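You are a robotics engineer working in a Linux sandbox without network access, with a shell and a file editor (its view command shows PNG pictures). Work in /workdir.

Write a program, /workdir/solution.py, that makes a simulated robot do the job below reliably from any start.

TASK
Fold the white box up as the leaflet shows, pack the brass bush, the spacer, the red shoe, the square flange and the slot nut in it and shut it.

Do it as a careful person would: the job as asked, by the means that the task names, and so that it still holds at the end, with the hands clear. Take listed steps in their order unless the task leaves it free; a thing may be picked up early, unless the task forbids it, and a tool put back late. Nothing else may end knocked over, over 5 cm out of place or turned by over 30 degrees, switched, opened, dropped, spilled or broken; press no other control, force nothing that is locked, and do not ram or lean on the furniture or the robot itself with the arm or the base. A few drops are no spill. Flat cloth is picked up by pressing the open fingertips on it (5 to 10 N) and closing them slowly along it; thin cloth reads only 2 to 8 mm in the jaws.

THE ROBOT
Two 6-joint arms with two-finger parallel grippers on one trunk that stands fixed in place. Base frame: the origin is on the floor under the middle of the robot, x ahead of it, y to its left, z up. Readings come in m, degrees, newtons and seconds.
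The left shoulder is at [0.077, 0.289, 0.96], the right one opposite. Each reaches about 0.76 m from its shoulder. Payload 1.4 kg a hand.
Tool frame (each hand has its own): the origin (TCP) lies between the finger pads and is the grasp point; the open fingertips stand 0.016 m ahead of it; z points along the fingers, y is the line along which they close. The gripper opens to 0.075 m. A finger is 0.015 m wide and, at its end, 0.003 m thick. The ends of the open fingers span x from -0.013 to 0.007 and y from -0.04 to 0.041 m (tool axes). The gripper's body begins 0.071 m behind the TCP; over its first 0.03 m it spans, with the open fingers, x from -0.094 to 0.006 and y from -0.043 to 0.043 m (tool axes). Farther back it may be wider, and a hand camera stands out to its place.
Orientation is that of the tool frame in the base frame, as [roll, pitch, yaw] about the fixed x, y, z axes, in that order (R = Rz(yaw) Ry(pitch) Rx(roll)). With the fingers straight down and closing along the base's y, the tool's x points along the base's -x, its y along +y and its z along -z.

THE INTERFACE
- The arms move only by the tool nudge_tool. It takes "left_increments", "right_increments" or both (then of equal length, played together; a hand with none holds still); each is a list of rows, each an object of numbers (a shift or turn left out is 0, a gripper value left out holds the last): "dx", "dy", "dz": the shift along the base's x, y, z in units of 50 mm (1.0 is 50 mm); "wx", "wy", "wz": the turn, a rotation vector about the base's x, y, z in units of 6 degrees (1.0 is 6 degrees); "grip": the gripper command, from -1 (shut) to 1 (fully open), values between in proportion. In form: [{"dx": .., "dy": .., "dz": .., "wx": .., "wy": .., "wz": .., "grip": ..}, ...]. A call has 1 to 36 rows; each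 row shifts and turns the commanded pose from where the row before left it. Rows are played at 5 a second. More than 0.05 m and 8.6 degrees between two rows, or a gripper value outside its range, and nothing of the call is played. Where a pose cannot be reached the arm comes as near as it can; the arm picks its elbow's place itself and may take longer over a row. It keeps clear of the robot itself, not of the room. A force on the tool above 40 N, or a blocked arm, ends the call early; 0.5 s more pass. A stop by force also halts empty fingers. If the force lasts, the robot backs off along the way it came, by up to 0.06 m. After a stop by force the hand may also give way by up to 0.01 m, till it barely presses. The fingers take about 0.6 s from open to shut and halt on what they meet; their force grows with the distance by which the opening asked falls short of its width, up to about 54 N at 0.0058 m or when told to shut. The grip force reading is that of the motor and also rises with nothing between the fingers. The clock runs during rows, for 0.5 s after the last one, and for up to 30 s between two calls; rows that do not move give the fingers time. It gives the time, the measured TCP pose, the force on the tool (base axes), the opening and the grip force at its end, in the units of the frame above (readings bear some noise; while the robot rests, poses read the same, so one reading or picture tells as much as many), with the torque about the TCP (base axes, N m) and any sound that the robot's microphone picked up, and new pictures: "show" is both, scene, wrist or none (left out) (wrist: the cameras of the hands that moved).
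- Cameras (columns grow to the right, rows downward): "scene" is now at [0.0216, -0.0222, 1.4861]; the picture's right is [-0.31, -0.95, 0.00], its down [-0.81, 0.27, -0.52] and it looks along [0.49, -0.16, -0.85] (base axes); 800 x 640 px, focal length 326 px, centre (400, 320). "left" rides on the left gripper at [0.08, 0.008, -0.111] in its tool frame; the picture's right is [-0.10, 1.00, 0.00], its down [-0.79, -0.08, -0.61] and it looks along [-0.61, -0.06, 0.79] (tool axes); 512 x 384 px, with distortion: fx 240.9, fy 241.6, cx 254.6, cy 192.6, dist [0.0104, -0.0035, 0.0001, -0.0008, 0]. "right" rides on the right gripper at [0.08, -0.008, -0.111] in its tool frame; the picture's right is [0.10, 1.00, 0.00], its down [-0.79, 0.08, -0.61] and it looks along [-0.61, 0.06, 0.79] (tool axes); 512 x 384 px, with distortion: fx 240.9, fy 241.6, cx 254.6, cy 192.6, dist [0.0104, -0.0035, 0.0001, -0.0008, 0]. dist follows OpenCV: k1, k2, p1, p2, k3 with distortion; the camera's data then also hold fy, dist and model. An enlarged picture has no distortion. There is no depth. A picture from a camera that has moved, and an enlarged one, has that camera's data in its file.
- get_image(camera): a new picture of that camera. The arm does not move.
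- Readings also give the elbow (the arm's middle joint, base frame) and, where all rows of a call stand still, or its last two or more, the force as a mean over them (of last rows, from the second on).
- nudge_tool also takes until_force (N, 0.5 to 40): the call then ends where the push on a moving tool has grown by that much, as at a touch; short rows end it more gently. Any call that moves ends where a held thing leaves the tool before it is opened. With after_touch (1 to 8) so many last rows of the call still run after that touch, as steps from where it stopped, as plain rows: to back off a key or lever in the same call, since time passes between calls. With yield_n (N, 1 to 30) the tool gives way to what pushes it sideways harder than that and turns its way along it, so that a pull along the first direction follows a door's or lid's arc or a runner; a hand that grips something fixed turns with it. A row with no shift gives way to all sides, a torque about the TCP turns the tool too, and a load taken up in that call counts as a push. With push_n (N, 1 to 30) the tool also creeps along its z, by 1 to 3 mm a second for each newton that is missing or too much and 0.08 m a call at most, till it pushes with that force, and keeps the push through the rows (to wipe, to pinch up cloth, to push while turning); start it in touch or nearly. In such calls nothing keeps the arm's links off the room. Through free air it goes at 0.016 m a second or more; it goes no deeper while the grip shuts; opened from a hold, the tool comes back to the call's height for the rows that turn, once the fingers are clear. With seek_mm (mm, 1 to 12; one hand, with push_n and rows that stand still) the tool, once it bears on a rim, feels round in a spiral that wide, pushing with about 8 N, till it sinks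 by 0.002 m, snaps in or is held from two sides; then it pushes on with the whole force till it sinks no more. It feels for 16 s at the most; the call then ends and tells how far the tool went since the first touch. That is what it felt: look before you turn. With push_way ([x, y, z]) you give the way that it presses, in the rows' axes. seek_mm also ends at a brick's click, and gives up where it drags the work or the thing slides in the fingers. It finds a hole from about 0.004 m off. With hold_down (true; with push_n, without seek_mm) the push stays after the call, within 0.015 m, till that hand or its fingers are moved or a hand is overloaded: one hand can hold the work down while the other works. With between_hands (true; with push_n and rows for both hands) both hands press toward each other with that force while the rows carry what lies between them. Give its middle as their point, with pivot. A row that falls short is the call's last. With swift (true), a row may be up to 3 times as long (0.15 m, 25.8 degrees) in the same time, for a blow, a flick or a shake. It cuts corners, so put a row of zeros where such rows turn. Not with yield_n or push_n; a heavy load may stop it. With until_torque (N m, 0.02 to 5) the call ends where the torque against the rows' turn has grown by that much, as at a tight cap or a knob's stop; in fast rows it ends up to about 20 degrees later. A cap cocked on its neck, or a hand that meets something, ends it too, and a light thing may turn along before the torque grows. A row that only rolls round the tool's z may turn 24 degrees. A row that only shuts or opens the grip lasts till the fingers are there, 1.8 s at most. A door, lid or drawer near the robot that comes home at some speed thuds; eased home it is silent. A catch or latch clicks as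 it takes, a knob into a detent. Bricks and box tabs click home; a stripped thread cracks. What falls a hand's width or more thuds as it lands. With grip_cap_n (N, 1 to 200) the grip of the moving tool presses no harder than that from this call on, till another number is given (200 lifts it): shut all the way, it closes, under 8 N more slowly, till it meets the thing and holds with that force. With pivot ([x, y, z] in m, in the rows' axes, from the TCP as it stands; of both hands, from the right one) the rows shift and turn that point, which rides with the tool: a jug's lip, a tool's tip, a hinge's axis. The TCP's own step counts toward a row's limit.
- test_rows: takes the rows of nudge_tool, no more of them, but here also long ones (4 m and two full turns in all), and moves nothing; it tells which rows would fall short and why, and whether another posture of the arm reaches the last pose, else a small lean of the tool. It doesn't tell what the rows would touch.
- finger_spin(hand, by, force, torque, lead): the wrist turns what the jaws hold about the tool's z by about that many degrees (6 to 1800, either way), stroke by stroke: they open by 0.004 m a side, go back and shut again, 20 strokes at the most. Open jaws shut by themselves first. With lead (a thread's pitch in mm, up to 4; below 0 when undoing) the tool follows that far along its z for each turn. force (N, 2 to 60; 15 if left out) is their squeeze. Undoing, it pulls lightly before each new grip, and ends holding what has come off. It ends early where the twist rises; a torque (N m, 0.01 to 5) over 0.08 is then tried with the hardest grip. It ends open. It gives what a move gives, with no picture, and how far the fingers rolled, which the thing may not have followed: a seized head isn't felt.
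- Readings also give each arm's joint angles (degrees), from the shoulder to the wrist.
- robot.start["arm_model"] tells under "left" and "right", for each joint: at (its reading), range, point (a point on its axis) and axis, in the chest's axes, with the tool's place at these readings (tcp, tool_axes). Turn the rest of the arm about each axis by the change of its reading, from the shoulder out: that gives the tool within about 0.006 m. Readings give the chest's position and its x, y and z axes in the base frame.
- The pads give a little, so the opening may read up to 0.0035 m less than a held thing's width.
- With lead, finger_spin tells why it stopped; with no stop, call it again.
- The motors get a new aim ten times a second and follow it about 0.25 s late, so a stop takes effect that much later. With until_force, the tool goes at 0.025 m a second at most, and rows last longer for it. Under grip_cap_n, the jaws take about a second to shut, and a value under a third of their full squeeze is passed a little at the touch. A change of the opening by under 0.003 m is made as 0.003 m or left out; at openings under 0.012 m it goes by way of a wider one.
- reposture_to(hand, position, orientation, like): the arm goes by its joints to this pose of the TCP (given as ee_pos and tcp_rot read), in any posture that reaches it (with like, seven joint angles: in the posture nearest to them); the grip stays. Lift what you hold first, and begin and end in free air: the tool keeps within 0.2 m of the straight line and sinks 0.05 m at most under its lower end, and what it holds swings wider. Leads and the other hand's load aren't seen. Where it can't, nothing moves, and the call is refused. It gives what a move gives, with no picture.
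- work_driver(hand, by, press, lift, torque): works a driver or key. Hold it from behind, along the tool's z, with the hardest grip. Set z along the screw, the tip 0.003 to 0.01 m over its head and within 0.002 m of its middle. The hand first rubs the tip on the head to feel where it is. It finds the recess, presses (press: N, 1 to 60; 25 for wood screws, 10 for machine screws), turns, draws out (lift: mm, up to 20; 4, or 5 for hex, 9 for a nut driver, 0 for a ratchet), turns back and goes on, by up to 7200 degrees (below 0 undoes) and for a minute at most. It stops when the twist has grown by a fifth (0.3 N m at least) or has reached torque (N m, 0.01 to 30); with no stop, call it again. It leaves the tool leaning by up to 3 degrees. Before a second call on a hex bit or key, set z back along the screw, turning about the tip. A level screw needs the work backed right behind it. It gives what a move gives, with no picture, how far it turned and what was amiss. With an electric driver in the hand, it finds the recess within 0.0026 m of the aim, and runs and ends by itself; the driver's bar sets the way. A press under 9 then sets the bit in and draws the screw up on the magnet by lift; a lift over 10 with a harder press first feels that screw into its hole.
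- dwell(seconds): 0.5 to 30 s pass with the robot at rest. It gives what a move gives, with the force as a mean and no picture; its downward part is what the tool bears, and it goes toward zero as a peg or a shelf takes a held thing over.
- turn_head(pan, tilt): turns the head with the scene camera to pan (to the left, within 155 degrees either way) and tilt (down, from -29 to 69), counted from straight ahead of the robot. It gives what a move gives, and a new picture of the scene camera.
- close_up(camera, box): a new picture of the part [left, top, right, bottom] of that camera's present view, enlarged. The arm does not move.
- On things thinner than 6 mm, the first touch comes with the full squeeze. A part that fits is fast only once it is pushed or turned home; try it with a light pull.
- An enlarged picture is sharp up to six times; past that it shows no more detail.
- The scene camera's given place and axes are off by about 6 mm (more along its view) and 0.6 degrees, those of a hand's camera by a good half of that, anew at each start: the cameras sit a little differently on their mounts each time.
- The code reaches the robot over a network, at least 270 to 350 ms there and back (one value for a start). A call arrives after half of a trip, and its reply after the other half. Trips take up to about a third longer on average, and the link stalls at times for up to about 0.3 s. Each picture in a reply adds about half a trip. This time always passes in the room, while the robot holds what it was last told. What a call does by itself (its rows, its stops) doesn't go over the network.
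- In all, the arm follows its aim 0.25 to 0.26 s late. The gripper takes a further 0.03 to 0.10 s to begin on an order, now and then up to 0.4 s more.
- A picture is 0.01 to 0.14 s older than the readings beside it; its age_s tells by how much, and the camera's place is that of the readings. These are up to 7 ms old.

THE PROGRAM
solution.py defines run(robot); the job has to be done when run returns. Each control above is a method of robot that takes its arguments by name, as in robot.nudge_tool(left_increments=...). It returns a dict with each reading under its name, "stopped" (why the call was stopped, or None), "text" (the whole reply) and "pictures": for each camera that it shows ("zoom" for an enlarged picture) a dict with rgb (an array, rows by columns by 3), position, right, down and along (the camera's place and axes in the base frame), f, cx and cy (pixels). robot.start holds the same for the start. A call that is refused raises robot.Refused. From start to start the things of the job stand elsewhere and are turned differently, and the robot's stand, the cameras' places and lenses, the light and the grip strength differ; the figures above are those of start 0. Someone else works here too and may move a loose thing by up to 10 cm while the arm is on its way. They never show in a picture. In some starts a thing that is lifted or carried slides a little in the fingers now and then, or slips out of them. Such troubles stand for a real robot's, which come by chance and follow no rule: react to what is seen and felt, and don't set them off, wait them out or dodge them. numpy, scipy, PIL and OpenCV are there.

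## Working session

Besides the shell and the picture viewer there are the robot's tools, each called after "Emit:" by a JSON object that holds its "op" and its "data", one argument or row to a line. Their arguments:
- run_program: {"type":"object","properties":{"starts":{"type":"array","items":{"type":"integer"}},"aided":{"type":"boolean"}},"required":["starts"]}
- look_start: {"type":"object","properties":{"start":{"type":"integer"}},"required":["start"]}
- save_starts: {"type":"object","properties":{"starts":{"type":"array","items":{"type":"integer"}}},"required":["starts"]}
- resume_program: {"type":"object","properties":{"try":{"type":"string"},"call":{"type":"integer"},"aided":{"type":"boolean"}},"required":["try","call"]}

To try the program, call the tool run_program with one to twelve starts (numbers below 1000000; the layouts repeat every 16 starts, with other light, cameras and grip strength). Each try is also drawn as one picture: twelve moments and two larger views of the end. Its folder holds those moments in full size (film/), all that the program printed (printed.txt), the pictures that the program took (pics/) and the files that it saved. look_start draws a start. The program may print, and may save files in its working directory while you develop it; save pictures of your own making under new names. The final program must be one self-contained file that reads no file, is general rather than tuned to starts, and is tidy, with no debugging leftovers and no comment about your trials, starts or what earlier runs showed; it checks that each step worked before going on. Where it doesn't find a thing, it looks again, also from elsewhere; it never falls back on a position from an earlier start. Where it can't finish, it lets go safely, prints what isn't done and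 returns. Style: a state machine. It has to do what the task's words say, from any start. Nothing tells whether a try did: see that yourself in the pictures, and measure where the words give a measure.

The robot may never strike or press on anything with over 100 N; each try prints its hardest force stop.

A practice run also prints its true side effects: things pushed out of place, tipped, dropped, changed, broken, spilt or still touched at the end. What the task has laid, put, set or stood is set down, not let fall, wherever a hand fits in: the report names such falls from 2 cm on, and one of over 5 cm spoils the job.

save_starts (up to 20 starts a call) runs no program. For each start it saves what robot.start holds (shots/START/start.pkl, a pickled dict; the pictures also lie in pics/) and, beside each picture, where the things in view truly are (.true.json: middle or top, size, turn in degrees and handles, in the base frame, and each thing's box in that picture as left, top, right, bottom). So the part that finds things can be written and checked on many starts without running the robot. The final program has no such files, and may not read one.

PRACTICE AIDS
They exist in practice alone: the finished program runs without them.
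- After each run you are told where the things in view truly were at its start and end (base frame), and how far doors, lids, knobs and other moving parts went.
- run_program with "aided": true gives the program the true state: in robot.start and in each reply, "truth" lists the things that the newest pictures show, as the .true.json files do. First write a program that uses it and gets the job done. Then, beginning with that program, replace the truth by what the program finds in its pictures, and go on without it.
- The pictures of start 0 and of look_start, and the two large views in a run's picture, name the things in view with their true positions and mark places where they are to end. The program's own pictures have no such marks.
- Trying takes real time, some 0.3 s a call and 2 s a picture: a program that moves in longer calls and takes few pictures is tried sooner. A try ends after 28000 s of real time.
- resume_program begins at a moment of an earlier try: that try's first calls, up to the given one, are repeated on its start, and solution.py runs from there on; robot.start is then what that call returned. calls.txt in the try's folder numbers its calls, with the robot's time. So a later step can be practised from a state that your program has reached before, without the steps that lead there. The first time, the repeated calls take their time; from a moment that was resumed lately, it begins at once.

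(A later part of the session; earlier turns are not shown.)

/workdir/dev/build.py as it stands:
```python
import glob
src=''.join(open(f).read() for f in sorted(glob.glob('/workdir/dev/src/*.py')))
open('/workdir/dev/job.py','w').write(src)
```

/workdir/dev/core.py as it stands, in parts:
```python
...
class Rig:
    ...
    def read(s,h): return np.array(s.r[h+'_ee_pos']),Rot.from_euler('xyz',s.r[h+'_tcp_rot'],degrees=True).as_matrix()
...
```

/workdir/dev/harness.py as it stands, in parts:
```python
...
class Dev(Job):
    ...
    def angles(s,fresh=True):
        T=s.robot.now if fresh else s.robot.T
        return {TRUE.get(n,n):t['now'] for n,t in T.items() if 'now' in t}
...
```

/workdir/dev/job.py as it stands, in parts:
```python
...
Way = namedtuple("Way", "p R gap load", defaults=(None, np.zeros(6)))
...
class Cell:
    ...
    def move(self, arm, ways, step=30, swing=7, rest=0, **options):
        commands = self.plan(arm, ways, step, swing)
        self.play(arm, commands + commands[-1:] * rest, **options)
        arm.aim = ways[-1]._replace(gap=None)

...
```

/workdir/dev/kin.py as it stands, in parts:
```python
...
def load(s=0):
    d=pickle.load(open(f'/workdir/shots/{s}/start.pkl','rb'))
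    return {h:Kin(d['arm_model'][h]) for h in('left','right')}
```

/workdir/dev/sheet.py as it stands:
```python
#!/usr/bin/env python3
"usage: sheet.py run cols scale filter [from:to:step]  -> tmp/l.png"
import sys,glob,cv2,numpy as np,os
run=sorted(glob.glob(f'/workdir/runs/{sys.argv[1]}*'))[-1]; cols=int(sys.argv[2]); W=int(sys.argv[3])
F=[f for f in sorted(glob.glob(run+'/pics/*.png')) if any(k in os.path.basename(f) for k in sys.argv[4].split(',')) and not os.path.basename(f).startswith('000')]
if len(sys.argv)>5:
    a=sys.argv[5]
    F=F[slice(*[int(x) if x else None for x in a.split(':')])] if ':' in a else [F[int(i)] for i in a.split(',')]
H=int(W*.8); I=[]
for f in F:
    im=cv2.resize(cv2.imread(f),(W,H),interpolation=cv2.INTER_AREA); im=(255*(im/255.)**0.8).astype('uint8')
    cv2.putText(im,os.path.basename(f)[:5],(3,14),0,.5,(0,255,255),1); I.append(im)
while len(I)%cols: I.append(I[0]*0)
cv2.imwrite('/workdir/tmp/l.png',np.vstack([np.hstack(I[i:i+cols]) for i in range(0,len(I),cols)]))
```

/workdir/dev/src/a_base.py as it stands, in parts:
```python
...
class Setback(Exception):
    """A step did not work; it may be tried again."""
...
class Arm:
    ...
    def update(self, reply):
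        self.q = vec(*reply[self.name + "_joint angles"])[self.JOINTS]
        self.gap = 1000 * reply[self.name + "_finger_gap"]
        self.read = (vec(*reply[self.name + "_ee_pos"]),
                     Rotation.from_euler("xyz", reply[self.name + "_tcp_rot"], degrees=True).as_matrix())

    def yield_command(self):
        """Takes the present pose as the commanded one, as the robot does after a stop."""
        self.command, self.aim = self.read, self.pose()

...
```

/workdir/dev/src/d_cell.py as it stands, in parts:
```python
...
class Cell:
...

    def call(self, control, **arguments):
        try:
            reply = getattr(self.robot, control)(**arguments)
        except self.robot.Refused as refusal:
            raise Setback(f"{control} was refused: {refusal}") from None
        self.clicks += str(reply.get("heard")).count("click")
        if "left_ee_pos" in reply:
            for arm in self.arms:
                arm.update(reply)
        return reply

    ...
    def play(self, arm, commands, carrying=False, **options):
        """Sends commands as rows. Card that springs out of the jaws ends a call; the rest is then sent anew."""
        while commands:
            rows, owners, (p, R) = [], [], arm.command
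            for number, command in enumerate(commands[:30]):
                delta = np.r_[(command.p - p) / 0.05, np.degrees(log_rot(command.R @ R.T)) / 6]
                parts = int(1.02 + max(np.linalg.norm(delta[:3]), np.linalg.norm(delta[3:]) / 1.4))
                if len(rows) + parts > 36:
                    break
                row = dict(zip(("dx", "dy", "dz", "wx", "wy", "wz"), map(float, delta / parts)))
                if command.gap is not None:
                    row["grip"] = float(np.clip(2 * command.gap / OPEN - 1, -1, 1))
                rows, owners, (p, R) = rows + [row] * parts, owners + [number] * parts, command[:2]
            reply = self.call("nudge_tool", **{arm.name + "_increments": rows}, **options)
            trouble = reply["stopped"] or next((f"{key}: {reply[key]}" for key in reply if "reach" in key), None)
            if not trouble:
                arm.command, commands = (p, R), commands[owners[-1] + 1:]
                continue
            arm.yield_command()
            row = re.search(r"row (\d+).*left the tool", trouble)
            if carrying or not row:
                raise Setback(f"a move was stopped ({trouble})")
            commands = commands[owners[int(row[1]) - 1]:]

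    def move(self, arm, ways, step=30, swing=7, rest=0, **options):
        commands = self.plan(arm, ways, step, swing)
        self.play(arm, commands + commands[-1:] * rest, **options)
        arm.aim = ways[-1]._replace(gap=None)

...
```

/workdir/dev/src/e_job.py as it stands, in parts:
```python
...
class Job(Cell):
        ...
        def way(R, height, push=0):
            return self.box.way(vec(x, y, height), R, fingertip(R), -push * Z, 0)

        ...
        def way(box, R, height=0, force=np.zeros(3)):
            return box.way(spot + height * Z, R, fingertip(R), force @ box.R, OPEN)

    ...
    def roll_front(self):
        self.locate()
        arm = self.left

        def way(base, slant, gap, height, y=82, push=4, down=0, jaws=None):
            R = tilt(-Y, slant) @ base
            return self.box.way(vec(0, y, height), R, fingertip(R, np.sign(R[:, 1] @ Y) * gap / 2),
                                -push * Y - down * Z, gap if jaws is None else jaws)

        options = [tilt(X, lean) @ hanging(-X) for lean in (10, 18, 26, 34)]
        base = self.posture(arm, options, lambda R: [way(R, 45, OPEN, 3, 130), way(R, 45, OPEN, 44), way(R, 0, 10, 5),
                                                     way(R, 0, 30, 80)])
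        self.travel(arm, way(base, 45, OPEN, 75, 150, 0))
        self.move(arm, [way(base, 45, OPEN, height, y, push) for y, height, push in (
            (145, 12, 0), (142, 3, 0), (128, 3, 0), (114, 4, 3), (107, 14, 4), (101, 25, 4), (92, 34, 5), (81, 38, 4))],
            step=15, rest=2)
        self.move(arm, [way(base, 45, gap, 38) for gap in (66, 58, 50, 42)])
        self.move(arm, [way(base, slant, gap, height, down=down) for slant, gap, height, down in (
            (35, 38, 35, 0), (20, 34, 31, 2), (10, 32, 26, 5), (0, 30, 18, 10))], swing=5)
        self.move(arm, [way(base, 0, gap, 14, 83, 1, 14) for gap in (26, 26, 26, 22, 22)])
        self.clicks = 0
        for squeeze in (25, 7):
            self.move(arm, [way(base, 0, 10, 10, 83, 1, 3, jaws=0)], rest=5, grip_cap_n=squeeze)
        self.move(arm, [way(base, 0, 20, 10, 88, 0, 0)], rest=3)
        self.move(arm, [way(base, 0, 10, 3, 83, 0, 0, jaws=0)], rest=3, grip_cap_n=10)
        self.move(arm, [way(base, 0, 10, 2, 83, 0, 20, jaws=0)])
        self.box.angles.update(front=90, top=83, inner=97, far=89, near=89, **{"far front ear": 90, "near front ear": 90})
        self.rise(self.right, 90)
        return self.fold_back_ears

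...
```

```bash
cd /workdir && cat runs/051_start12/log.txt | tail -60; echo; echo ======; cat runs/053_start12/log.txt | tail -60; ls runs/053_start12 runs/053_start12/film
```

```text
== crease_inner 102 251.1
103 locate [ 421. -112.  740.] -6.3  
105 prise:672 l [  0 189  36] [  0 120  40] g69.6 F [ 0  0 -4]    
106 prise:672 l [  0 190   6] [  0 120  10] g69.6 F [ 0  0 -4]    
107 prise:672 l [ -2 193  -2] [ -2 124   0] g69.6 F [ 0  0 -4]    
108 prise:672 l [ -3 194  -3] [ -3 125  -1] g69.6 F [  0   1 -10]    
109 prise:672 l [ -3 196  -4] [ -3 126  -3] g69.6 F [  0   3 -16]    
110 prise:672 l [ -5 197  -5] [ -5 127  -4] g69.6 F [  0   4 -19]    
111 prise:674 l [ -4 188  -5] [ -4 127  -4] g60.4 F [  0   3 -19]  top=1  
112 prise:678 l [ -4 126  -3] [ -4 182   1] g56.0 F [  0   3 -20]  inner=3 top=4  
113 prise:678 l [ -4 125  -2] [ -4 180   4] g55.6 F [  0   3 -17]  inner=5 top=5  
114 prise:679 l [ -4 125  -2] [ -4 178  11] g54.8 F [  0   2 -17]  inner=9 top=9  
115 prise:679 l [ -4 123  -1] [ -4 174  18] g54.4 F [  1   1 -20]  inner=13 top=14  
116 prise:679 l [ -4 124  -1] [ -4 170  24] g52.4 F [  1   0 -19]  inner=15 top=19  
117 prise:681 l [ -2 126   1] [ -2 187  36] g70.8 F [  0  -1 -11]  inner=-0 top=4  
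118 prise:681 l [ -2 126   2] [ -2 188  37] g71.2 F [ 0 -2 -7]    
119 prise:681 l [ -2 126   4] [ -1 188  39] g71.2 F [ 0 -2  0]    
120 prise:681 l [  1 122  14] [  2 184  48] g71.6 F [-1 -1  0]    
121 sweep:703 l [  1 190   2] [  1 116  12] g74.4 F [ 0 -1 -2]    
122 sweep:704 l [ 0 97 28] [ 0 23 39] g74.8 F [ 0 -5 -4]  inner=14 front=3 top=124  
123 crease:719 l [ 0 94 23] [ 0 20 34] g74.8 F [ 0 -4 -3]  front=2 fF=87 nF=87 top=133  
124 crease:720 l [  0 156  40] [ 0 82 50] g74.4 F [ 0 -1 -1]  inner=6 top=70 nF=83 fF=82  
== raise_front 125 289.1
126 locate [ 422. -112.  740.] -6.2  
128 raise_front:833 l [  1 133  30] g2.4 F [ 0  0 -1]  top=73  
129 raise_front:834 l [  1 101  64] g2.4 F [ 0 -1  0] box[0 0 5] 0 tilt2 back=2 top=76 front=35  
130 raise_front:835 l [ 0 96 86] [  0 136  92] g40.0 F [-1  0  5]  back=0 top=70 front=14  
== roll_front 131 302.5
132 locate [ 422. -112.  740.] -6.2  
134 roll_front:852 l [-1 84 35] [-1 30 87] g75.2 F [ 0 -4  2] box[0 0 2] 0 front=77 fF=88 nF=88 near=84 far=84  
136 roll_front:855 l [-1 80 42] [-1 50 72] g42.0 F [ 0 -4 -1]  top=66 front=87 fF=94 nF=94  
138 roll_front:856 l [ 0 48 18] [ 0 76 18] g28.8 F [ 0 -4 -9]  inner=46 top=99 front=91 fF=92 nF=92 far=91 near=91  
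140 roll_front:858 l [ 2 56  9] [ 2 80  9] g24.4 F [ 0  0 -8]  inner=60 front=90 top=98 fF=90 nF=90  
142 roll_front:859 l [ 1 78 10] [ 0 70 11] g8.4 F [ 0  0 -2]  inner=106 top=74 near=88 far=89  
144 roll_front:860 l [ 0 62 14] [ 0 92 14] g29.6 F [ 0  0 -1]  inner=97 top=82 heard:click, click 
== fold_back_ears 146 325.6
end {'back': 0.4, 'top': 82.3, 'inner': 96.8, 'front': 89.5, 'far front ear': 89.6, 'near front ear': 89.6, 'near back ear': -35.2, 'near': 88.8, 'far back ear': -38.0, 'far': 88.8}

======
== roll_front 131 302.5
132 locate [ 422. -112.  740.] -6.2  
134 roll_front:861 l [-2 83 34] [-2 29 86] g75.2 F [ 0 -3  3] box[0 0 2] 0 front=78 fF=88 nF=88 near=84 far=84  
135 roll_front:864 l [-1 80 41] [-1 50 71] g42.0 F [ 0 -4  0]  top=66 front=87 fF=93 nF=93  
136 roll_front:865 l [-1 77 18] [-1 47 19] g30.0 F [ 1 -3 -9]  inner=44 top=99 front=91 fF=92 nF=92 near=91 far=91  
138 roll_front:867 l [ 1 56  9] [ 1 81  9] g24.4 F [ 0  0 -9]  inner=60 top=98 fF=90 nF=90  STOP:row 2 (left hand): the held thing left the tool; the comman 
139 roll_front:870 l [ 2 59 10] [ 2 81 10] g22.0 F [ 0  1 -3]  inner=68 front=89 top=92  
140 roll_front:870 l [ 2 59 10] [ 2 81 10] g22.0 F [ 0  1 -4]    
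141 roll_front:871 l [ 2 82 10] [ 2 60 11] g22.0 F [0 2 0]    
142 roll_front:872 l [ 2 60  9] [ 2 82  9] g22.0 F [ 0  1 -7]    
143 roll_front:873 l [ 1 83  3] [ 1 60  4] g23.2 F [  0   1 -21]    
== fold_back_ears 144 331.0
146 fold_ear:758 r [150 -27  26] [ 81 -29  33] g69.6 F [ -5  -6 -10] box[-8  5  1] -4 inner=71 top=91 far=92 fB=-9  
147 fold_ear:761 r [103 -15  33] [ 83 -15  36] g20.4 F [ -3 -10  -7] box[-8  5  1] -4   
148 fold_ear:762 r [143 -59  31] [ 74 -61  38] g70.0 F [ -5 -11 -11] box[-11   3   1] -6 inner=72 top=90  
150 fold_ear:766 r [124 -11  62] [ 55 -12  72] g70.0 F [ -3 -11  -9] box[-11   3   1] -6 inner=73  
153 fold_ear:758 r [-141  -37   14] [-72 -38  19] g69.2 F [  7   1 -15] box[18 13  1] 5 inner=74 top=88 near=92 nB=-6 far=90  
154 fold_ear:761 r [-90 -22  29] [-70 -22  32] g20.0 F [  5  -2 -15] box[18 13  1] 5   
155 fold_ear:762 r [-123  -61   26] [-53 -59  36] g70.0 F [  0 -21   1] box[27  6  1] 9   
157 fold_ear:766 r [-98 -16  60] [-29 -14  74] g70.4 F [  1 -10  -9] box[27  6  1] 9 near=89  
159 fold_back_ears:881 l [ 4 63  2] [ 3 93  2] g29.6 F [-1  0  1] box[ 9 13  1] 5 inner=64 top=93  
== fold_wings 160 369.9
162 locate [424. -95. 740.] -3.3 box[ 0  0 64] 0 tilt12 inner=62
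164 hold:621 l [   5 -101  -17] [ -13 -101  -16] g18.4 F [  0   2 -24] box[ -72 -103    1] -89 inner=91 top=78 near=88 back=-3  
166 prise:681 r [ 151 -199    9] [  92 -202    9] g58.4 F [  1  -4 -39] box[ -72 -103    1] -89   
167 prise:683 r [ 138 -200    8] [  98 -202    8] g40.0 F [  1  -4 -38] box[ -72 -104    1] -89   
SETBACK the finger missed the flap's edge
end {'inner': 91.3, 'front': 88.8, 'top': 77.5, 'near front ear': 89.5, 'far front ear': 89.5, 'near': 88.5, 'far': 89.4, 'back': -2.8, 'near back ear': -6.0, 'far back ear': -9.7}
runs/053_start12:
calls.txt
film
film.png
log.txt
pics
printed.txt
saves.pkl
shots.pkl
solution.py

runs/053_start12/film:
00_301s.png
01_301s.png
02_318s.png
03_318s.png
04_339s.png
05_339s.png
06_359s.png
07_359s.png
08_381s.png
09_381s.png
10_395s.png
11_395s.png
```

View /workdir/start0/pics/000_scene.png

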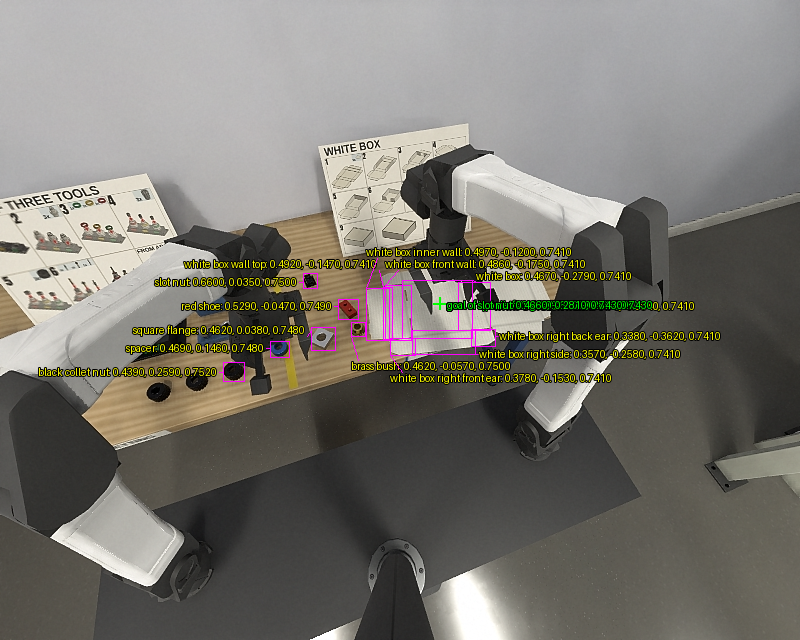

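View /workdir/runs/053_start12/film.png

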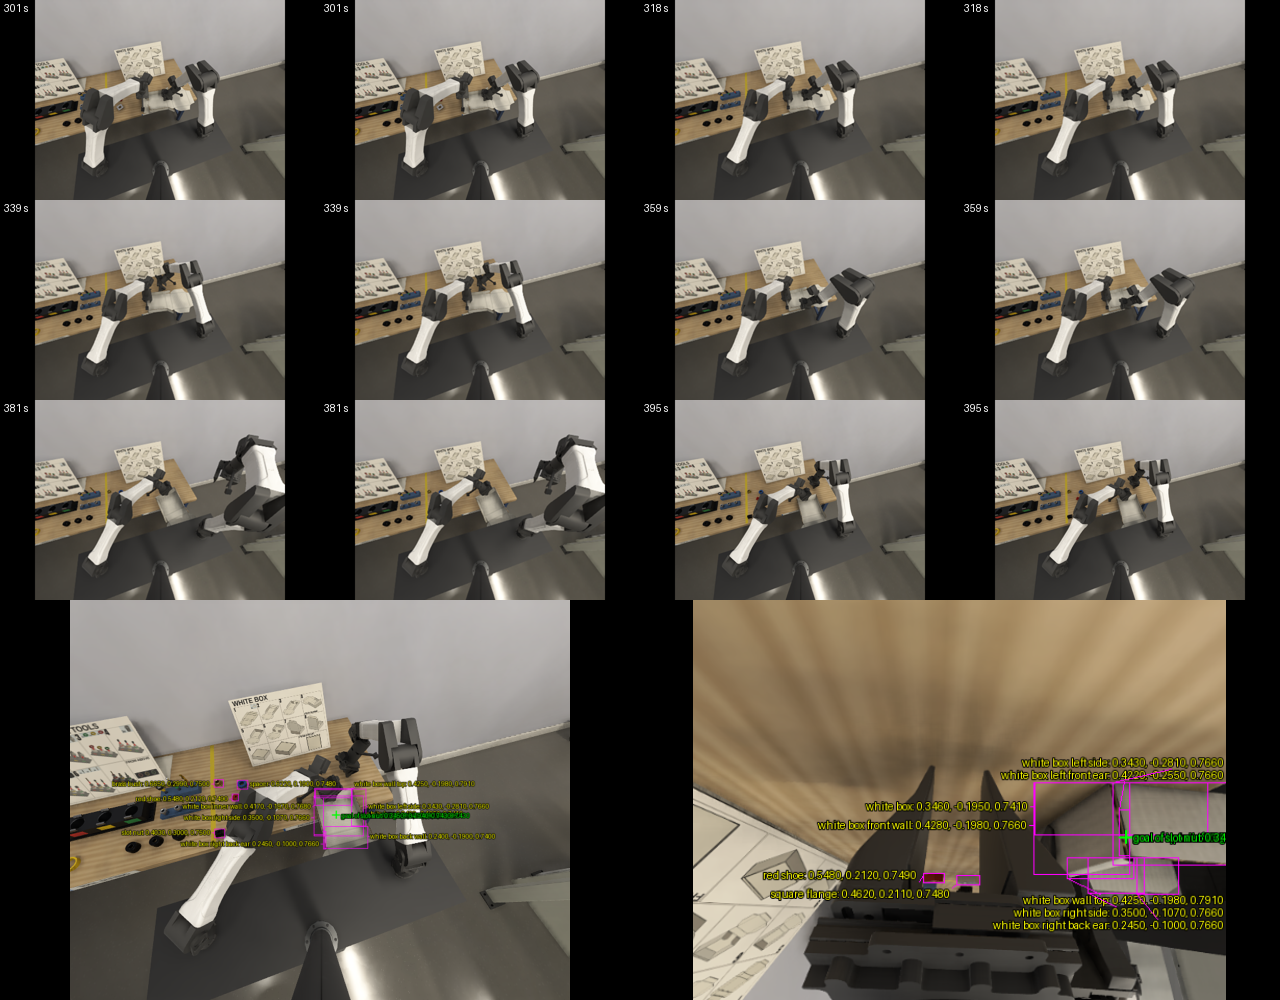

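```bash
cd /workdir && sed -n 138,165p runs/053_start12/calls.txt | cut -c1-260; cat runs/053_start12/printed.txt | head -30
```

```text
138 318.2 s nudge_tool
139 320.8 s nudge_tool
140 322.9 s nudge_tool
141 324.6 s nudge_tool
142 326.3 s nudge_tool
143 327.9 s nudge_tool
144 331.0 s nudge_tool
145 333.3 s nudge_tool
146 339.2 s nudge_tool
147 341.0 s nudge_tool
148 343.0 s nudge_tool
149 344.8 s nudge_tool
150 347.2 s nudge_tool
151 348.4 s nudge_tool
152 350.9 s nudge_tool
153 356.6 s nudge_tool
154 358.5 s nudge_tool
155 360.5 s nudge_tool
156 361.9 s nudge_tool
157 364.2 s nudge_tool
158 365.6 s nudge_tool
159 368.2 s nudge_tool
160 369.9 s nudge_tool
161 375.6 s nudge_tool
162 375.9 s close_up
163 380.7 s nudge_tool
164 383.9 s nudge_tool
165 389.7 s nudge_tool
SETBACK the finger missed the flap's edge
```

```bash
cd /workdir && python - <<'E'
import re
p='dev/src/e_job.py'; s=open(p).read()
old=s[s.index("        self.clicks = 0\n        for squeeze in (25, 7)"):s.index("        self.box.angles.update(front=90")]
new='''        self.clicks = 0
        self.move(arm, [way(base, 0, 10, 10, 83, 1, 3, jaws=0)], rest=4, grip_cap_n=200)
        self.move(arm, [way(base, 0, 24, 10, 90, 0, 0)], rest=3)
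        self.move(arm, [way(base, 0, 10, 3, 83, 0, 0, jaws=0)], rest=3, grip_cap_n=10)
        self.move(arm, [way(base, 0, 10, 2, 83, 0, 20, jaws=0)])
'''
s=s.replace(old,new); open(p,'w').write(s)
E
cat > solution.py <<'E'
import sys; sys.path.insert(0,'/workdir/dev')
import harness
def run(robot): harness.run(robot,resume=('051_start12',131),stop='fold_wings',focus=(0,-50,30),fine={'fold_ear':4},quiet=False,film=('fold_ear',))
E
```

```text
(no output)
```

Emit:
{"op": "resume_program", "data": {
  "try": "051_start12",
  "call": 131,
  "aided": true
}}

```text
start 12: the program ran to its end; ended at 396 s after 69 calls; force stops 0; side effects: none; picture: runs/054_start12/film.png
truly, at the start (base frame, m): white box middle [0.477, -0.137, 0.741], turned 165.0 degrees; brass bush middle [0.665, 0.299, 0.75], turned 50.0 degrees; white box inside top [0.476, -0.139, 0.743], turned 165.0 degrees; spacer middle [0.622, 0.19, 0.748], turned -124.0 degrees; red shoe middle [0.548, 0.212, 0.749], turned 56.0 degrees; square flange middle [0.462, 0.211, 0.748], turned -67.0 degrees; slot nut middle [0.403, 0.3, 0.75], turned 87.0 degrees; white box right side middle [0.369, -0.108, 0.741], turned to -0.0 degrees (shut 90.0, open 0.0); white box right front ear middle [0.397, -0.004, 0.741], turned to -0.0 degrees (shut 90.0, open 0.0); white box right back ear middle [0.342, -0.21, 0.741], turned to 0.0 degrees (shut 90.0, open 0.0); white box front wall middle [0.504, -0.034, 0.741], turned to -0.0 degrees (shut 90.0, open 0.0); white box back wall middle [0.449, -0.24, 0.741], turned to -0.0 degrees (shut 90.0, open 0.0); white box wall top middle [0.512, -0.007, 0.741], turned to -0.0 degrees (shut 90.0, open 0.0); white box inner wall middle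 [0.519, 0.019, 0.741], turned to -0.0 degrees (shut 90.0, open 0.0); white box right lid wing middle [0.325, -0.314, 0.741], turned to 0.0 degrees (shut 90.0, open 0.0); black collet nut middle [0.439, 0.459, 0.752], turned 0.0 degrees
truly, at the end (base frame, m): white box middle [0.446, -0.111, 0.741], turned -176.0 degrees; brass bush middle [0.665, 0.299, 0.75], turned 50.0 degrees; white box inside top [0.446, -0.113, 0.743], turned -176.0 degrees; spacer middle [0.622, 0.19, 0.748], turned -124.0 degrees; red shoe middle [0.548, 0.212, 0.749], turned 56.0 degrees; square flange middle [0.462, 0.211, 0.748], turned -67.0 degrees; slot nut middle [0.403, 0.3, 0.75], turned 87.0 degrees; white box wall top middle [0.441, -0.033, 0.791], turned to 85.9 degrees (shut 90.0, open 0.0); white box inner wall middle [0.441, -0.037, 0.767], turned to 93.2 degrees (shut 90.0, open 0.0); white box front wall middle [0.44, -0.03, 0.766], turned to 89.4 degrees (shut 90.0, open 0.0); white box right front ear middle [0.384, -0.037, 0.765], turned to 89.6 degrees (shut 90.0, open 0.0); white box left front ear middle [0.497, -0.029, 0.765], turned to 89.6 degrees (shut 90.0, open 0.0); white box right side middle [0.361, -0.117, 0.766], turned to 91.5 degrees (shut 90.0, open 0.0); white box right back ear middle [0.367, -0.223, 0.766], turned to -3.0 degrees (shut 90.0, open 0.0); white box left side middle [0.532, -0.105, 0.766], turned to 91.5 degrees (shut 90.0, open 0.0); white box back wall middle [0.454, -0.217, 0.741], turned to 0.0 degrees (shut 90.0, open 0.0)
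truly, parts that move: white box right side turns from 90 (shut) to 0 (open) degrees: -0 at the start, -0 to 91.6 on the way, 91.5 at the end; white box right front ear turns from 90 (shut) to 0 (open) degrees: -0 at the start, -0 to 94.2 on the way, 89.6 at the end; white box right back ear turns from 90 (shut) to 0 (open) degrees: 0 at the start, -35.2 to 8.4 on the way, -3 at the end; white box front wall turns from 90 (shut) to 0 (open) degrees: -0 at the start, -0 to 90.6 on the way, 89.4 at the end; white box back wall turns from 90 (shut) to 0 (open) degrees: -0 at the start, -0.9 to 0.6 on the way, 0 at the end; white box wall top turns from 90 (shut) to 0 (open) degrees: -0 at the start, -0 to 98.6 on the way, 85.9 at the end; white box inner wall turns from 90 (shut) to 0 (open) degrees: -0 at the start, -0 to 104.8 on the way, 93.2 at the end; white box right lid wing turns from 90 (shut) to 0 (open) degrees: 0 at the start, 0 to 0 on the way, -0 at the end
```

```bash
cd /workdir && cat runs/054_start12/log.txt
```

```text
== roll_front 131 302.5
132 locate [ 422. -112.  740.] -6.2  
133 travel:538 l [  0 152  75] [  1  98 128] g75.2 F [ 0 -2 -1]    
134 roll_front:861 l [-1 83 35] [-1 29 87] g75.2 F [ 0 -3  3] box[0 0 2] 0 front=78 fF=88 nF=88 near=84 far=84  
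135 roll_front:864 l [-1 79 42] [-1 50 72] g42.0 F [ 0 -4 -1]  top=66 front=88 fF=94 nF=94  
136 roll_front:865 l [ 0 77 18] [ 0 48 19] g29.2 F [ 0 -3 -8]  inner=46 top=99 front=91 fF=92 nF=92 near=91 far=91  
138 roll_front:867 l [ 2 56 10] [ 1 80 10] g24.0 F [ 0  0 -9]  inner=60 front=90 top=98 fF=90 nF=90  STOP:row 3 (left hand): the held thing left the tool; the comman 
139 roll_front:869 l [ 1 70 10] [ 1 79 10] g8.4 F [ 0  0 -4]  inner=105 top=76 near=88 far=89  
140 roll_front:870 l [ 0 66  8] [ 0 90  8] g23.6 F [0 0 3]  inner=97 top=82 click, click 
141 roll_front:871 l [ 1 72  3] [ 1 82  3] g9.2 F [0 0 0]  top=84  
142 roll_front:872 l [ 0 74 -2] [ 0 83 -2] g9.6 F [  0   0 -14]    
143 rise:545 r [ 13 -30 112] g0.0 F [ -4 -19   2]    
== fold_back_ears 143 329.4
144 travel:538 r [138 -65 104] g0.0 F [ -3  -6 -15]    
145 fold_ear:758 r [138 -65  53] g0.0 F [ -3  -5 -16]    
147 fold_ear:758 r [122 -77  36] g0.0 F [ -3  -8 -11]    
149 fold_ear:758 r [ 91 -83  38] g0.0 F [ -4  -8 -12]  fB=4  
151 fold_ear:758 r [120 -74  33] [ 84 -75  35] g35.6 F [ -6  -4 -14] box[-3  3  1] -1 inner=96 fB=5 far=92  
153 fold_ear:758 r [150 -65  27] [ 81 -67  31] g69.6 F [ -7  -5 -12] box[-6  4  1] -3 fB=4  
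155 fold_ear:758 r [152 -29  27] [ 82 -31  33] g70.0 F [ -5  -6 -10] box[-7  4  2] -3 fB=-8  
157 fold_ear:761 r [104 -16  34] [ 84 -16  36] g20.4 F [-3 -9 -9] box[-7  4  1] -3   
159 fold_ear:761 r [104 -15  34] [ 84 -16  37] g20.4 F [-3 -9 -9] box[-7  4  1] -3   
161 fold_ear:762 r [146 -42  32] [ 77 -44  37] g69.6 F [ -7 -13  -8] box[-10   3   2] -5   
163 fold_ear:762 r [144 -60  32] [ 75 -61  39] g69.6 F [ -5 -10 -11] box[-10   3   2] -5 back=-1  
165 rise:545 r [135 -64  80] [ 65 -66  90] g70.0 F [ -3  -8 -11] box[-11   2   2] -5 tilt1   
166 fold_ear:766 r [123 -14  63] [ 53 -15  73] g70.0 F [ -3  -8 -11] box[-10   2   2] -5 tilt1   
168 fold_ear:766 r [121 -12  62] [ 52 -14  72] g70.0 F [ -2 -11  -8] box[-10   2   2] -5 tilt1   
170 rise:545 r [123 -13 104] [ 54 -15 114] g70.0 F [ -3 -11  -7] box[-10   2   2] -5 tilt1 top=85  
171 travel:538 r [-113  -66  103] g0.0 F [ -1 -14  -5] box[-10   2   2] -5 tilt1   
172 fold_ear:758 r [-113  -66   51] g0.0 F [  0 -12  -7] box[-10   2   2] -5 tilt1   
174 fold_ear:758 r [-104  -74   39] g0.0 F [  0 -15  -5] box[-8  1  1] -4 nB=-3  
176 fold_ear:758 r [-85 -83  34] g0.0 F [  6  -8 -13] box[0 1 1] 1 inner=95 nB=8 near=92  
178 fold_ear:758 r [-102  -74   24] [-66 -74  27] g35.6 F [  7   0 -20] box[15 10  1] 5 nB=4  
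180 fold_ear:758 r [-130  -69   19] [-61 -69  25] g69.2 F [  9   6 -26] box[20 11  1] 6 front=90 nB=5  
182 fold_ear:758 r [-136  -34   17] [-67 -33  24] g69.6 F [  7  -1 -15] box[20 11  1] 7 nB=-3  
184 fold_ear:761 r [-87 -17  31] [-67 -17  35] g20.0 F [  2 -11  -6] box[20 11  1] 7   
186 fold_ear:761 r [-87 -17  32] [-67 -17  35] g20.0 F [  2 -10  -6] box[20 11  1] 7   
188 fold_ear:762 r [-125  -44   26] [-56 -41  35] g70.0 F [  1 -25   5] box[25  8  1] 9 top=86  
190 fold_ear:762 r [-122  -59   26] [-53 -58  37] g70.0 F [  0 -24   4] box[26  7  1] 10   
192 rise:545 r [-112  -63   80] [-43 -62  94] g70.4 F [ -2 -16  -2] box[26  7  1] 10   
193 fold_ear:766 r [-98 -15  60] [-29 -13  75] g70.4 F [  1 -10  -9] box[26  7  1] 10   
195 fold_ear:766 r [-97 -15  58] [-28 -13  72] g70.4 F [ -2 -15  -2] box[26  7  1] 10   
197 rise:545 r [-96 -15 102] [-27 -13 117] g70.4 F [ -4 -20   3] box[26  7  1] 10   
198 fold_back_ears:880 l [ 2 65  2] [ 1 95  2] g30.0 F [-1  0  1] box[24  4  1] 10 front=89 inner=93  
199 rise:545 l [-1 66 78] [-1 96 79] g30.0 F [0 0 7] box[24  4  1] 10   
== fold_wings 199 395.8
end {'top': 85.9, 'inner': 93.2, 'front': 89.4, 'near front ear': 89.6, 'far front ear': 89.6, 'near': 91.5, 'near back ear': -3.0, 'far': 91.5, 'back': 0.0, 'far back ear': -8.4}
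```

```bash
cd /workdir && grep -rhos "the held thing left the tool[^\"]\{0,300\}" runs/*/printed.txt runs/*/log.txt runs/*/calls.txt | sort | uniq -c | sort -rn | head -5; grep -n "STOP" runs/05[01]*/log.txt | head; ls runs/054_start12/pics | head -5
```

```text
      6 the held thing left the tool; the commanded pose is now the measured one)
      2 the held thing left the tool; the comman 
168_zoom.json
168_zoom.png
183_zoom.json
183_zoom.png
186_zoom.json
```

```bash
cd /workdir && python - <<'E'
p='dev/src/d_cell.py'; s=open(p).read()
old=s[s.index("            arm.yield_command()\n            row = re.search"):s.index("    def move(")]
new='''            holder = self.other(arm)
            pressing, aim = holder.command, holder.aim
            for each in self.arms:
                each.yield_command()
            row = re.search(r"row (\\d+).*left the tool", trouble)
            if carrying or not row:
                raise Setback(f"a move was stopped ({trouble})")
            if aim.load.any():
                self.play(holder, [Way(*pressing)] * 2)
                holder.aim = aim
            commands = commands[owners[int(row[1]) - 1]:]

'''
s=s.replace(old,new)
s=s.replace('''    def call(self, control''','''    def other(self, arm):
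        return self.right if arm is self.left else self.left

    def call(self, control''')
open(p,'w').write(s)
E
cat > solution.py <<'E'
import sys; sys.path.insert(0,'/workdir/dev')
import harness
def run(robot): harness.run(robot,resume=('051_start12',131),focus=(0,-120,30))
E
```

```text
(no output)
```

Emit:
{"op": "resume_program", "data": {
  "try": "051_start12",
  "call": 131,
  "aided": true
}}

```text
start 12: the program ran to its end; ended at 340 s after 17 calls; force stops 1, the hardest at 40 N; side effects: sample box is still touched; sample box front is still touched; sample box inner is still touched; picture: runs/055_start12/film.png
truly, at the start (base frame, m): white box middle [0.477, -0.137, 0.741], turned 165.0 degrees; brass bush middle [0.665, 0.299, 0.75], turned 50.0 degrees; white box inside top [0.476, -0.139, 0.743], turned 165.0 degrees; spacer middle [0.622, 0.19, 0.748], turned -124.0 degrees; red shoe middle [0.548, 0.212, 0.749], turned 56.0 degrees; square flange middle [0.462, 0.211, 0.748], turned -67.0 degrees; slot nut middle [0.403, 0.3, 0.75], turned 87.0 degrees; white box right side middle [0.369, -0.108, 0.741], turned to -0.0 degrees (shut 90.0, open 0.0); white box right front ear middle [0.397, -0.004, 0.741], turned to -0.0 degrees (shut 90.0, open 0.0); white box right back ear middle [0.342, -0.21, 0.741], turned to 0.0 degrees (shut 90.0, open 0.0); white box front wall middle [0.504, -0.034, 0.741], turned to -0.0 degrees (shut 90.0, open 0.0); white box back wall middle [0.449, -0.24, 0.741], turned to -0.0 degrees (shut 90.0, open 0.0); white box wall top middle [0.512, -0.007, 0.741], turned to -0.0 degrees (shut 90.0, open 0.0); white box inner wall middle [0.519, 0.019, 0.741], turned to -0.0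 degrees (shut 90.0, open 0.0); white box right lid wing middle [0.325, -0.314, 0.741], turned to 0.0 degrees (shut 90.0, open 0.0); black collet nut middle [0.439, 0.459, 0.752], turned 0.0 degrees
truly, at the end (base frame, m): white box middle [0.422, -0.112, 0.742], turned 174.0 degrees; brass bush middle [0.665, 0.299, 0.75], turned 50.0 degrees; white box inside top [0.422, -0.114, 0.743], turned 174.0 degrees; spacer middle [0.622, 0.19, 0.748], turned -124.0 degrees; red shoe middle [0.548, 0.212, 0.749], turned 56.0 degrees; square flange middle [0.462, 0.211, 0.748], turned -67.0 degrees; white box front wall middle [0.431, -0.03, 0.766], turned to 89.5 degrees (shut 90.0, open 0.0); white box inner wall middle [0.43, -0.037, 0.767], turned to 95.6 degrees (shut 90.0, open 0.0); white box left back ear middle [0.483, -0.221, 0.766], turned to 31.5 degrees (shut 90.0, open 0.0); white box wall top middle [0.43, -0.034, 0.791], turned to 84.9 degrees (shut 90.0, open 0.0); white box left front ear middle [0.488, -0.04, 0.767], turned to 89.6 degrees (shut 90.0, open 0.0); white box right front ear middle [0.373, -0.028, 0.767], turned to 89.6 degrees (shut 90.0, open 0.0); white box left side middle [0.508, -0.121, 0.766], turned to 89.0 degrees (shut 90.0, open 0.0); white box back wall middle [0.411, -0.217, 0.742], turned to -0.0 degrees (shut 90.0, open 0.0); white box right side middle [0.336, -0.102, 0.766], turned to 88.9 degrees (shut 90.0, open 0.0); white box left lid wing middle [0.5, -0.332, 0.742], turned to 0.0 degrees (shut 90.0, open 0.0)
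truly, parts that move: white box right side turns from 90 (shut) to 0 (open) degrees: -0 at the start, -0 to 90.7 on the way, 88.9 at the end; white box right front ear turns from 90 (shut) to 0 (open) degrees: -0 at the start, -0 to 92.1 on the way, 89.6 at the end; white box right back ear turns from 90 (shut) to 0 (open) degrees: 0 at the start, -35.2 to 0 on the way, -35.2 at the end; white box front wall turns from 90 (shut) to 0 (open) degrees: -0 at the start, -0 to 90.6 on the way, 89.5 at the end; white box back wall turns from 90 (shut) to 0 (open) degrees: -0 at the start, -0 to 0.5 on the way, -0 at the end; white box wall top turns from 90 (shut) to 0 (open) degrees: -0 at the start, -0 to 98.6 on the way, 84.9 at the end; white box inner wall turns from 90 (shut) to 0 (open) degrees: -0 at the start, -0 to 105 on the way, 95.6 at the end; white box right lid wing turns from 90 (shut) to 0 (open) degrees: 0 at the start, 0 to 0 on the way, 0 at the end
SETBACK a move was stopped (stopped in row 2 (right hand): the force on the tool passed its limit at 40 N (the readings are from after the stop); the commanded pose is now the measured one)
```

```bash
cd /workdir && cat runs/055_start12/log.txt
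```

```text
== roll_front 131 302.5
132 locate [ 422. -112.  740.] -6.2  
134 roll_front:870 l [-1 83 34] [-1 29 86] g75.2 F [ 0 -3  3] box[0 0 2] 0 front=78 fF=88 nF=88 near=84 far=84  
135 roll_front:873 l [-1 81 41] [-1 51 71] g42.0 F [ 0 -5 -1]  top=67 front=86 fF=92 nF=92  
136 roll_front:874 l [-1 77 18] [-1 48 19] g29.2 F [ 1 -3 -8]  inner=46 top=99 front=91 near=91 far=91  
138 play:521 r [-11 -64  -8] g0.0 F [  0  -7 -16]  inner=58 fF=90 nF=90  STOP:row 3 (left hand): the held thing left the tool; the comman 
139 roll_front:876 l [ 1 80  8] [ 1 56  9] g24.4 F [ 0  0 -6]  inner=60 front=90 top=98  
140 roll_front:878 l [ 0 70  9] [ 0 78  9] g8.8 F [ 0  0 -1]  inner=105 top=75 near=89 far=89  
141 roll_front:879 l [ 0 65 10] [ 0 89 10] g23.6 F [0 0 0]  inner=96 top=83 click, click 
142 roll_front:880 l [ 0 72  4] [ 0 81  4] g9.2 F [0 1 1]  top=85  
143 roll_front:881 l [ 0 73 -2] [ 0 83 -2] g9.6 F [  0   0 -15]  inner=96  
== fold_back_ears 144 330.5
146 fold_ear:767 r [ 97 -99  -3] [ 31 -92  17] g69.2 F [ 5 17 -7]  fB=32  
147 fold_ear:770 r [ 91 -69   0] [ 65 -68   6] g26.4 F [0 0 0] box[0 0 2] 0   STOP:row 2 (right hand): the force on the tool passed its limit  
SETBACK a move was stopped (stopped in row 2 (right hand): the force on the tool passed its limit at 40 N (the readings are from after the stop); the commanded pose is now the measured one)
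end {'front': 89.5, 'inner': 95.6, 'far back ear': 31.5, 'top': 84.9, 'far front ear': 89.6, 'near front ear': 89.6, 'far': 89.0, 'back': -0.0, 'near': 88.9, 'far wing': 0.0}
```

```bash
cd /workdir && cat > solution.py <<'E'
import sys; sys.path.insert(0,'/workdir/dev')
import harness
def run(robot): harness.run(robot,resume=('055_start12',144),focus=(70,-80,30),fine={'fold_ear':2},quiet=False,film=('fold_ear',),stop='fold_wings')
E
```

```text
(no output)
```

Emit:
{"op": "resume_program", "data": {
  "try": "055_start12",
  "call": 144,
  "aided": true
}}

```text
start 12: the program ran to its end; ended at 427 s after 97 calls; force stops 0; side effects: none; picture: runs/056_start12/film.png
truly, at the start (base frame, m): white box middle [0.477, -0.137, 0.741], turned 165.0 degrees; brass bush middle [0.665, 0.299, 0.75], turned 50.0 degrees; white box inside top [0.476, -0.139, 0.743], turned 165.0 degrees; spacer middle [0.622, 0.19, 0.748], turned -124.0 degrees; red shoe middle [0.548, 0.212, 0.749], turned 56.0 degrees; square flange middle [0.462, 0.211, 0.748], turned -67.0 degrees; slot nut middle [0.403, 0.3, 0.75], turned 87.0 degrees; white box right side middle [0.369, -0.108, 0.741], turned to -0.0 degrees (shut 90.0, open 0.0); white box right front ear middle [0.397, -0.004, 0.741], turned to -0.0 degrees (shut 90.0, open 0.0); white box right back ear middle [0.342, -0.21, 0.741], turned to 0.0 degrees (shut 90.0, open 0.0); white box front wall middle [0.504, -0.034, 0.741], turned to -0.0 degrees (shut 90.0, open 0.0); white box back wall middle [0.449, -0.24, 0.741], turned to -0.0 degrees (shut 90.0, open 0.0); white box wall top middle [0.512, -0.007, 0.741], turned to -0.0 degrees (shut 90.0, open 0.0); white box inner wall middle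 [0.519, 0.019, 0.741], turned to -0.0 degrees (shut 90.0, open 0.0); white box right lid wing middle [0.325, -0.314, 0.741], turned to 0.0 degrees (shut 90.0, open 0.0); black collet nut middle [0.439, 0.459, 0.752], turned 0.0 degrees
truly, at the end (base frame, m): white box middle [0.422, -0.111, 0.741], turned 174.0 degrees; brass bush middle [0.665, 0.299, 0.75], turned 50.0 degrees; white box inside top [0.421, -0.113, 0.743], turned 174.0 degrees; spacer middle [0.622, 0.19, 0.748], turned -124.0 degrees; red shoe middle [0.548, 0.212, 0.749], turned 56.0 degrees; square flange middle [0.462, 0.211, 0.748], turned -67.0 degrees; slot nut middle [0.403, 0.3, 0.75], turned 87.0 degrees; white box wall top middle [0.431, -0.033, 0.791], turned to 85.2 degrees (shut 90.0, open 0.0); white box inner wall middle [0.43, -0.037, 0.767], turned to 94.0 degrees (shut 90.0, open 0.0); white box front wall middle [0.431, -0.03, 0.766], turned to 89.4 degrees (shut 90.0, open 0.0); white box right back ear middle [0.354, -0.18, 0.766], turned to 93.5 degrees (shut 90.0, open 0.0); white box left front ear middle [0.488, -0.04, 0.767], turned to 89.6 degrees (shut 90.0, open 0.0); white box right side middle [0.335, -0.101, 0.766], turned to 89.0 degrees (shut 90.0, open 0.0); white box right front ear middle [0.373, -0.027, 0.767], turned to 89.6 degrees (shut 90.0, open 0.0); white box back wall middle [0.41, -0.217, 0.741], turned to 0.0 degrees (shut 90.0, open 0.0); white box left side middle [0.508, -0.121, 0.766], turned to 89.0 degrees (shut 90.0, open 0.0)
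truly, parts that move: white box right side turns from 90 (shut) to 0 (open) degrees: -0 at the start, -0 to 90.7 on the way, 89 at the end; white box right front ear turns from 90 (shut) to 0 (open) degrees: -0 at the start, -0 to 92.1 on the way, 89.6 at the end; white box right back ear turns from 90 (shut) to 0 (open) degrees: 0 at the start, -35.2 to 163.3 on the way, 93.5 at the end; white box front wall turns from 90 (shut) to 0 (open) degrees: -0 at the start, -0 to 90.6 on the way, 89.4 at the end; white box back wall turns from 90 (shut) to 0 (open) degrees: -0 at the start, -0.2 to 0.5 on the way, 0 at the end; white box wall top turns from 90 (shut) to 0 (open) degrees: -0 at the start, -0 to 98.6 on the way, 85.2 at the end; white box inner wall turns from 90 (shut) to 0 (open) degrees: -0 at the start, -0 to 105 on the way, 94 at the end; white box right lid wing turns from 90 (shut) to 0 (open) degrees: 0 at the start, 0 to 0 on the way, -0 at the end
```

```bash
cd /workdir && cat runs/056_start12/log.txt; python dev/sheet.py 056_start12 4 400 zoom
```

```text
== fold_back_ears 144 330.5
145 travel:547 r [ 118 -102   74] g0.0 F [2 0 7]    
146 fold_ear:767 r [ 119 -102   48] g0.0 F [1 1 5]    
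148 fold_ear:767 r [ 119 -102   23] g0.0 F [1 0 5]  fB=-34  
150 fold_ear:767 r [ 119 -102   10] g0.0 F [1 1 5]  fB=-28  
152 fold_ear:767 r [ 105 -113    6] g0.0 F [ 1 -1 10]  fB=-9  
154 fold_ear:767 r [  87 -120    6] g0.0 F [ 2 -2 11]  fB=7  
156 fold_ear:767 r [  71 -119    6] g0.0 F [ 1 -1 10]  fB=30  
158 fold_ear:767 r [  56 -109    7] g0.0 F [ 0 -1  9]  fB=57  
160 fold_ear:767 r [  83 -105    2] [  49 -105    9] g35.6 F [1 1 7]  fB=69  
162 fold_ear:767 r [  99 -106   -1] [  31 -105   17] g70.0 F [6 2 2] box[0 0 2] 0 fB=32  
164 fold_ear:767 r [  98 -103   -1] [  30 -100   17] g70.0 F [ 5  5 -2]    
166 fold_ear:767 r [  97 -100   -2] [ 30 -96  16] g69.6 F [ 4 12 -6]    
168 fold_ear:767 r [ 97 -99  -3] [ 31 -92  18] g69.6 F [ 5 17 -8]    
170 fold_ear:770 r [ 88 -57   3] [ 67 -56   6] g20.8 F [ 0  2 10] box[-1  1  2] 0 fB=30  
172 fold_ear:770 r [ 88 -55   3] [ 67 -55   7] g20.8 F [ 0  1 10] box[-1  1  2] 0   
174 fold_ear:770 r [ 88 -55   3] [ 67 -55   7] g20.8 F [ 0  1 10] box[-1  1  2] -1   
176 fold_ear:771 r [115 -57  -1] [ 46 -56  14] g70.0 F [ 3 -2  4] box[-1  1  2] -1   
178 fold_ear:771 r [114 -75  -1] [ 45 -76  12] g70.4 F [ 1 -4  7] box[-1  1  2] -1   
180 fold_ear:771 r [117 -97  -1] [ 47 -97  12] g70.4 F [ 1 -1  5] box[-1  1  2] -1   
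182 rise:554 r [ 115 -101   49] [  46 -100   62] g70.4 F [ 2 -2 11] box[-1  1  2] -1   
183 fold_ear:775 r [104 -52  63] [ 35 -52  76] g70.4 F [ 1 -1  8] box[-1  1  2] -1   
185 fold_ear:775 r [104 -52  32] [ 35 -52  45] g70.4 F [1 1 4] box[-1  1  2] -1   
187 fold_ear:775 r [ 87 -52  27] [ 17 -52  38] g70.4 F [-1 -1 11] box[-1  1  2] -1   
189 fold_ear:775 r [104 -53  29] [ 35 -53  42] g70.4 F [1 1 7] box[-1  1  2] -1   
191 rise:554 r [104 -52  72] [ 35 -51  85] g70.4 F [ 2 -1 10] box[-1  1  2] -1   
192 travel:547 r [-130 -102   70] g0.0 F [-10 -17  43] box[-1  1  2] -1   
193 fold_ear:767 r [-130 -101   46] g0.0 F [ -9 -16  42] box[-1  1  2] -1   
195 fold_ear:767 r [-130 -102   20] g0.0 F [-10 -18  46] box[-1  1  2] -1   
197 fold_ear:767 r [-130 -102    8] g0.0 F [-10 -17  45] box[-1  1  2] -1   
199 fold_ear:767 r [-116 -114    7] g0.0 F [ -9 -15  42] box[-1  1  2] -1 nB=-23  
201 fold_ear:767 r [ -98 -122    7] g0.0 F [-6 -9 30] box[-1  1  2] -1 nB=-5  
203 fold_ear:767 r [ -80 -120    7] g0.0 F [-6 -9 31] box[-1  1  2] -1 nB=17  
205 fold_ear:767 r [ -65 -109    7] g0.0 F [-4 -6 22] box[0 1 2] -1 nB=51  
207 fold_ear:767 r [ -94 -106    1] [ -59 -106    7] g36.0 F [-4 -5 20]  nB=63  
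209 fold_ear:767 r [-128 -106   -5] [ -59 -106    7] g70.4 F [-5 -6 22]  nB=61  
211 fold_ear:767 r [-126  -98   -4] [-56 -98   7] g70.4 F [-3 -3 16] box[0 1 2] -1 nB=76  
213 fold_ear:767 r [-126  -77   -5] [-57 -77   6] g70.4 F [-4 -6 22]  nB=116  
215 fold_ear:767 r [-133  -62   -5] [-64 -63   6] g70.4 F [-5 -7 23]  nB=146  
217 fold_ear:770 r [-92 -53   7] [-71 -53  10] g20.8 F [-4 -3 14] box[0 1 2] -1 nB=163  
219 fold_ear:770 r [-92 -53   7] [-71 -53  10] g20.8 F [-4 -3 13] box[0 1 2] -1   
221 fold_ear:770 r [-92 -53   7] [-71 -53  10] g20.8 F [-4 -3 14] box[0 1 2] -1   
223 fold_ear:771 r [-127  -64   -4] [-59 -65   8] g69.6 F [-5 -4 18]  nB=138  
225 fold_ear:771 r [-122  -86   -4] [-53 -87   7] g69.6 F [-6 -8 26]  nB=98  
227 fold_ear:771 r [-126 -102   -6] [ -57 -102    5] g69.6 F [-10 -15  42]  nB=94  
229 rise:554 r [-127 -102   50] [ -58 -103   61] g69.6 F [-4 -4 19]    
230 fold_ear:775 r [-117  -51   66] [-48 -51  77] g69.6 F [-1 -1  9]    
232 fold_ear:775 r [-116  -50   31] [-47 -50  42] g69.6 F [-3 -5 16]    
234 fold_ear:775 r [-90 -51  29] [-21 -52  40] g69.6 F [-5 -6 20]    
236 fold_ear:775 r [-116  -51   28] [-47 -51  39] g69.6 F [ -6 -10  27]    
238 rise:554 r [-114  -52   74] [-45 -53  85] g69.6 F [-3 -4 15]    
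239 fold_back_ears:889 l [ 0 65  2] [ 0 95  2] g30.4 F [ 0 -1  0]  inner=94  
240 rise:554 l [ 0 65 79] [ 0 96 79] g30.4 F [0 0 5]    
== fold_wings 240 426.1
end {'top': 85.2, 'inner': 94.0, 'front': 89.4, 'near back ear': 93.5, 'far front ear': 89.6, 'near': 89.0, 'near front ear': 89.6, 'back': 0.0, 'far': 89.0, 'far back ear': 29.7}
```

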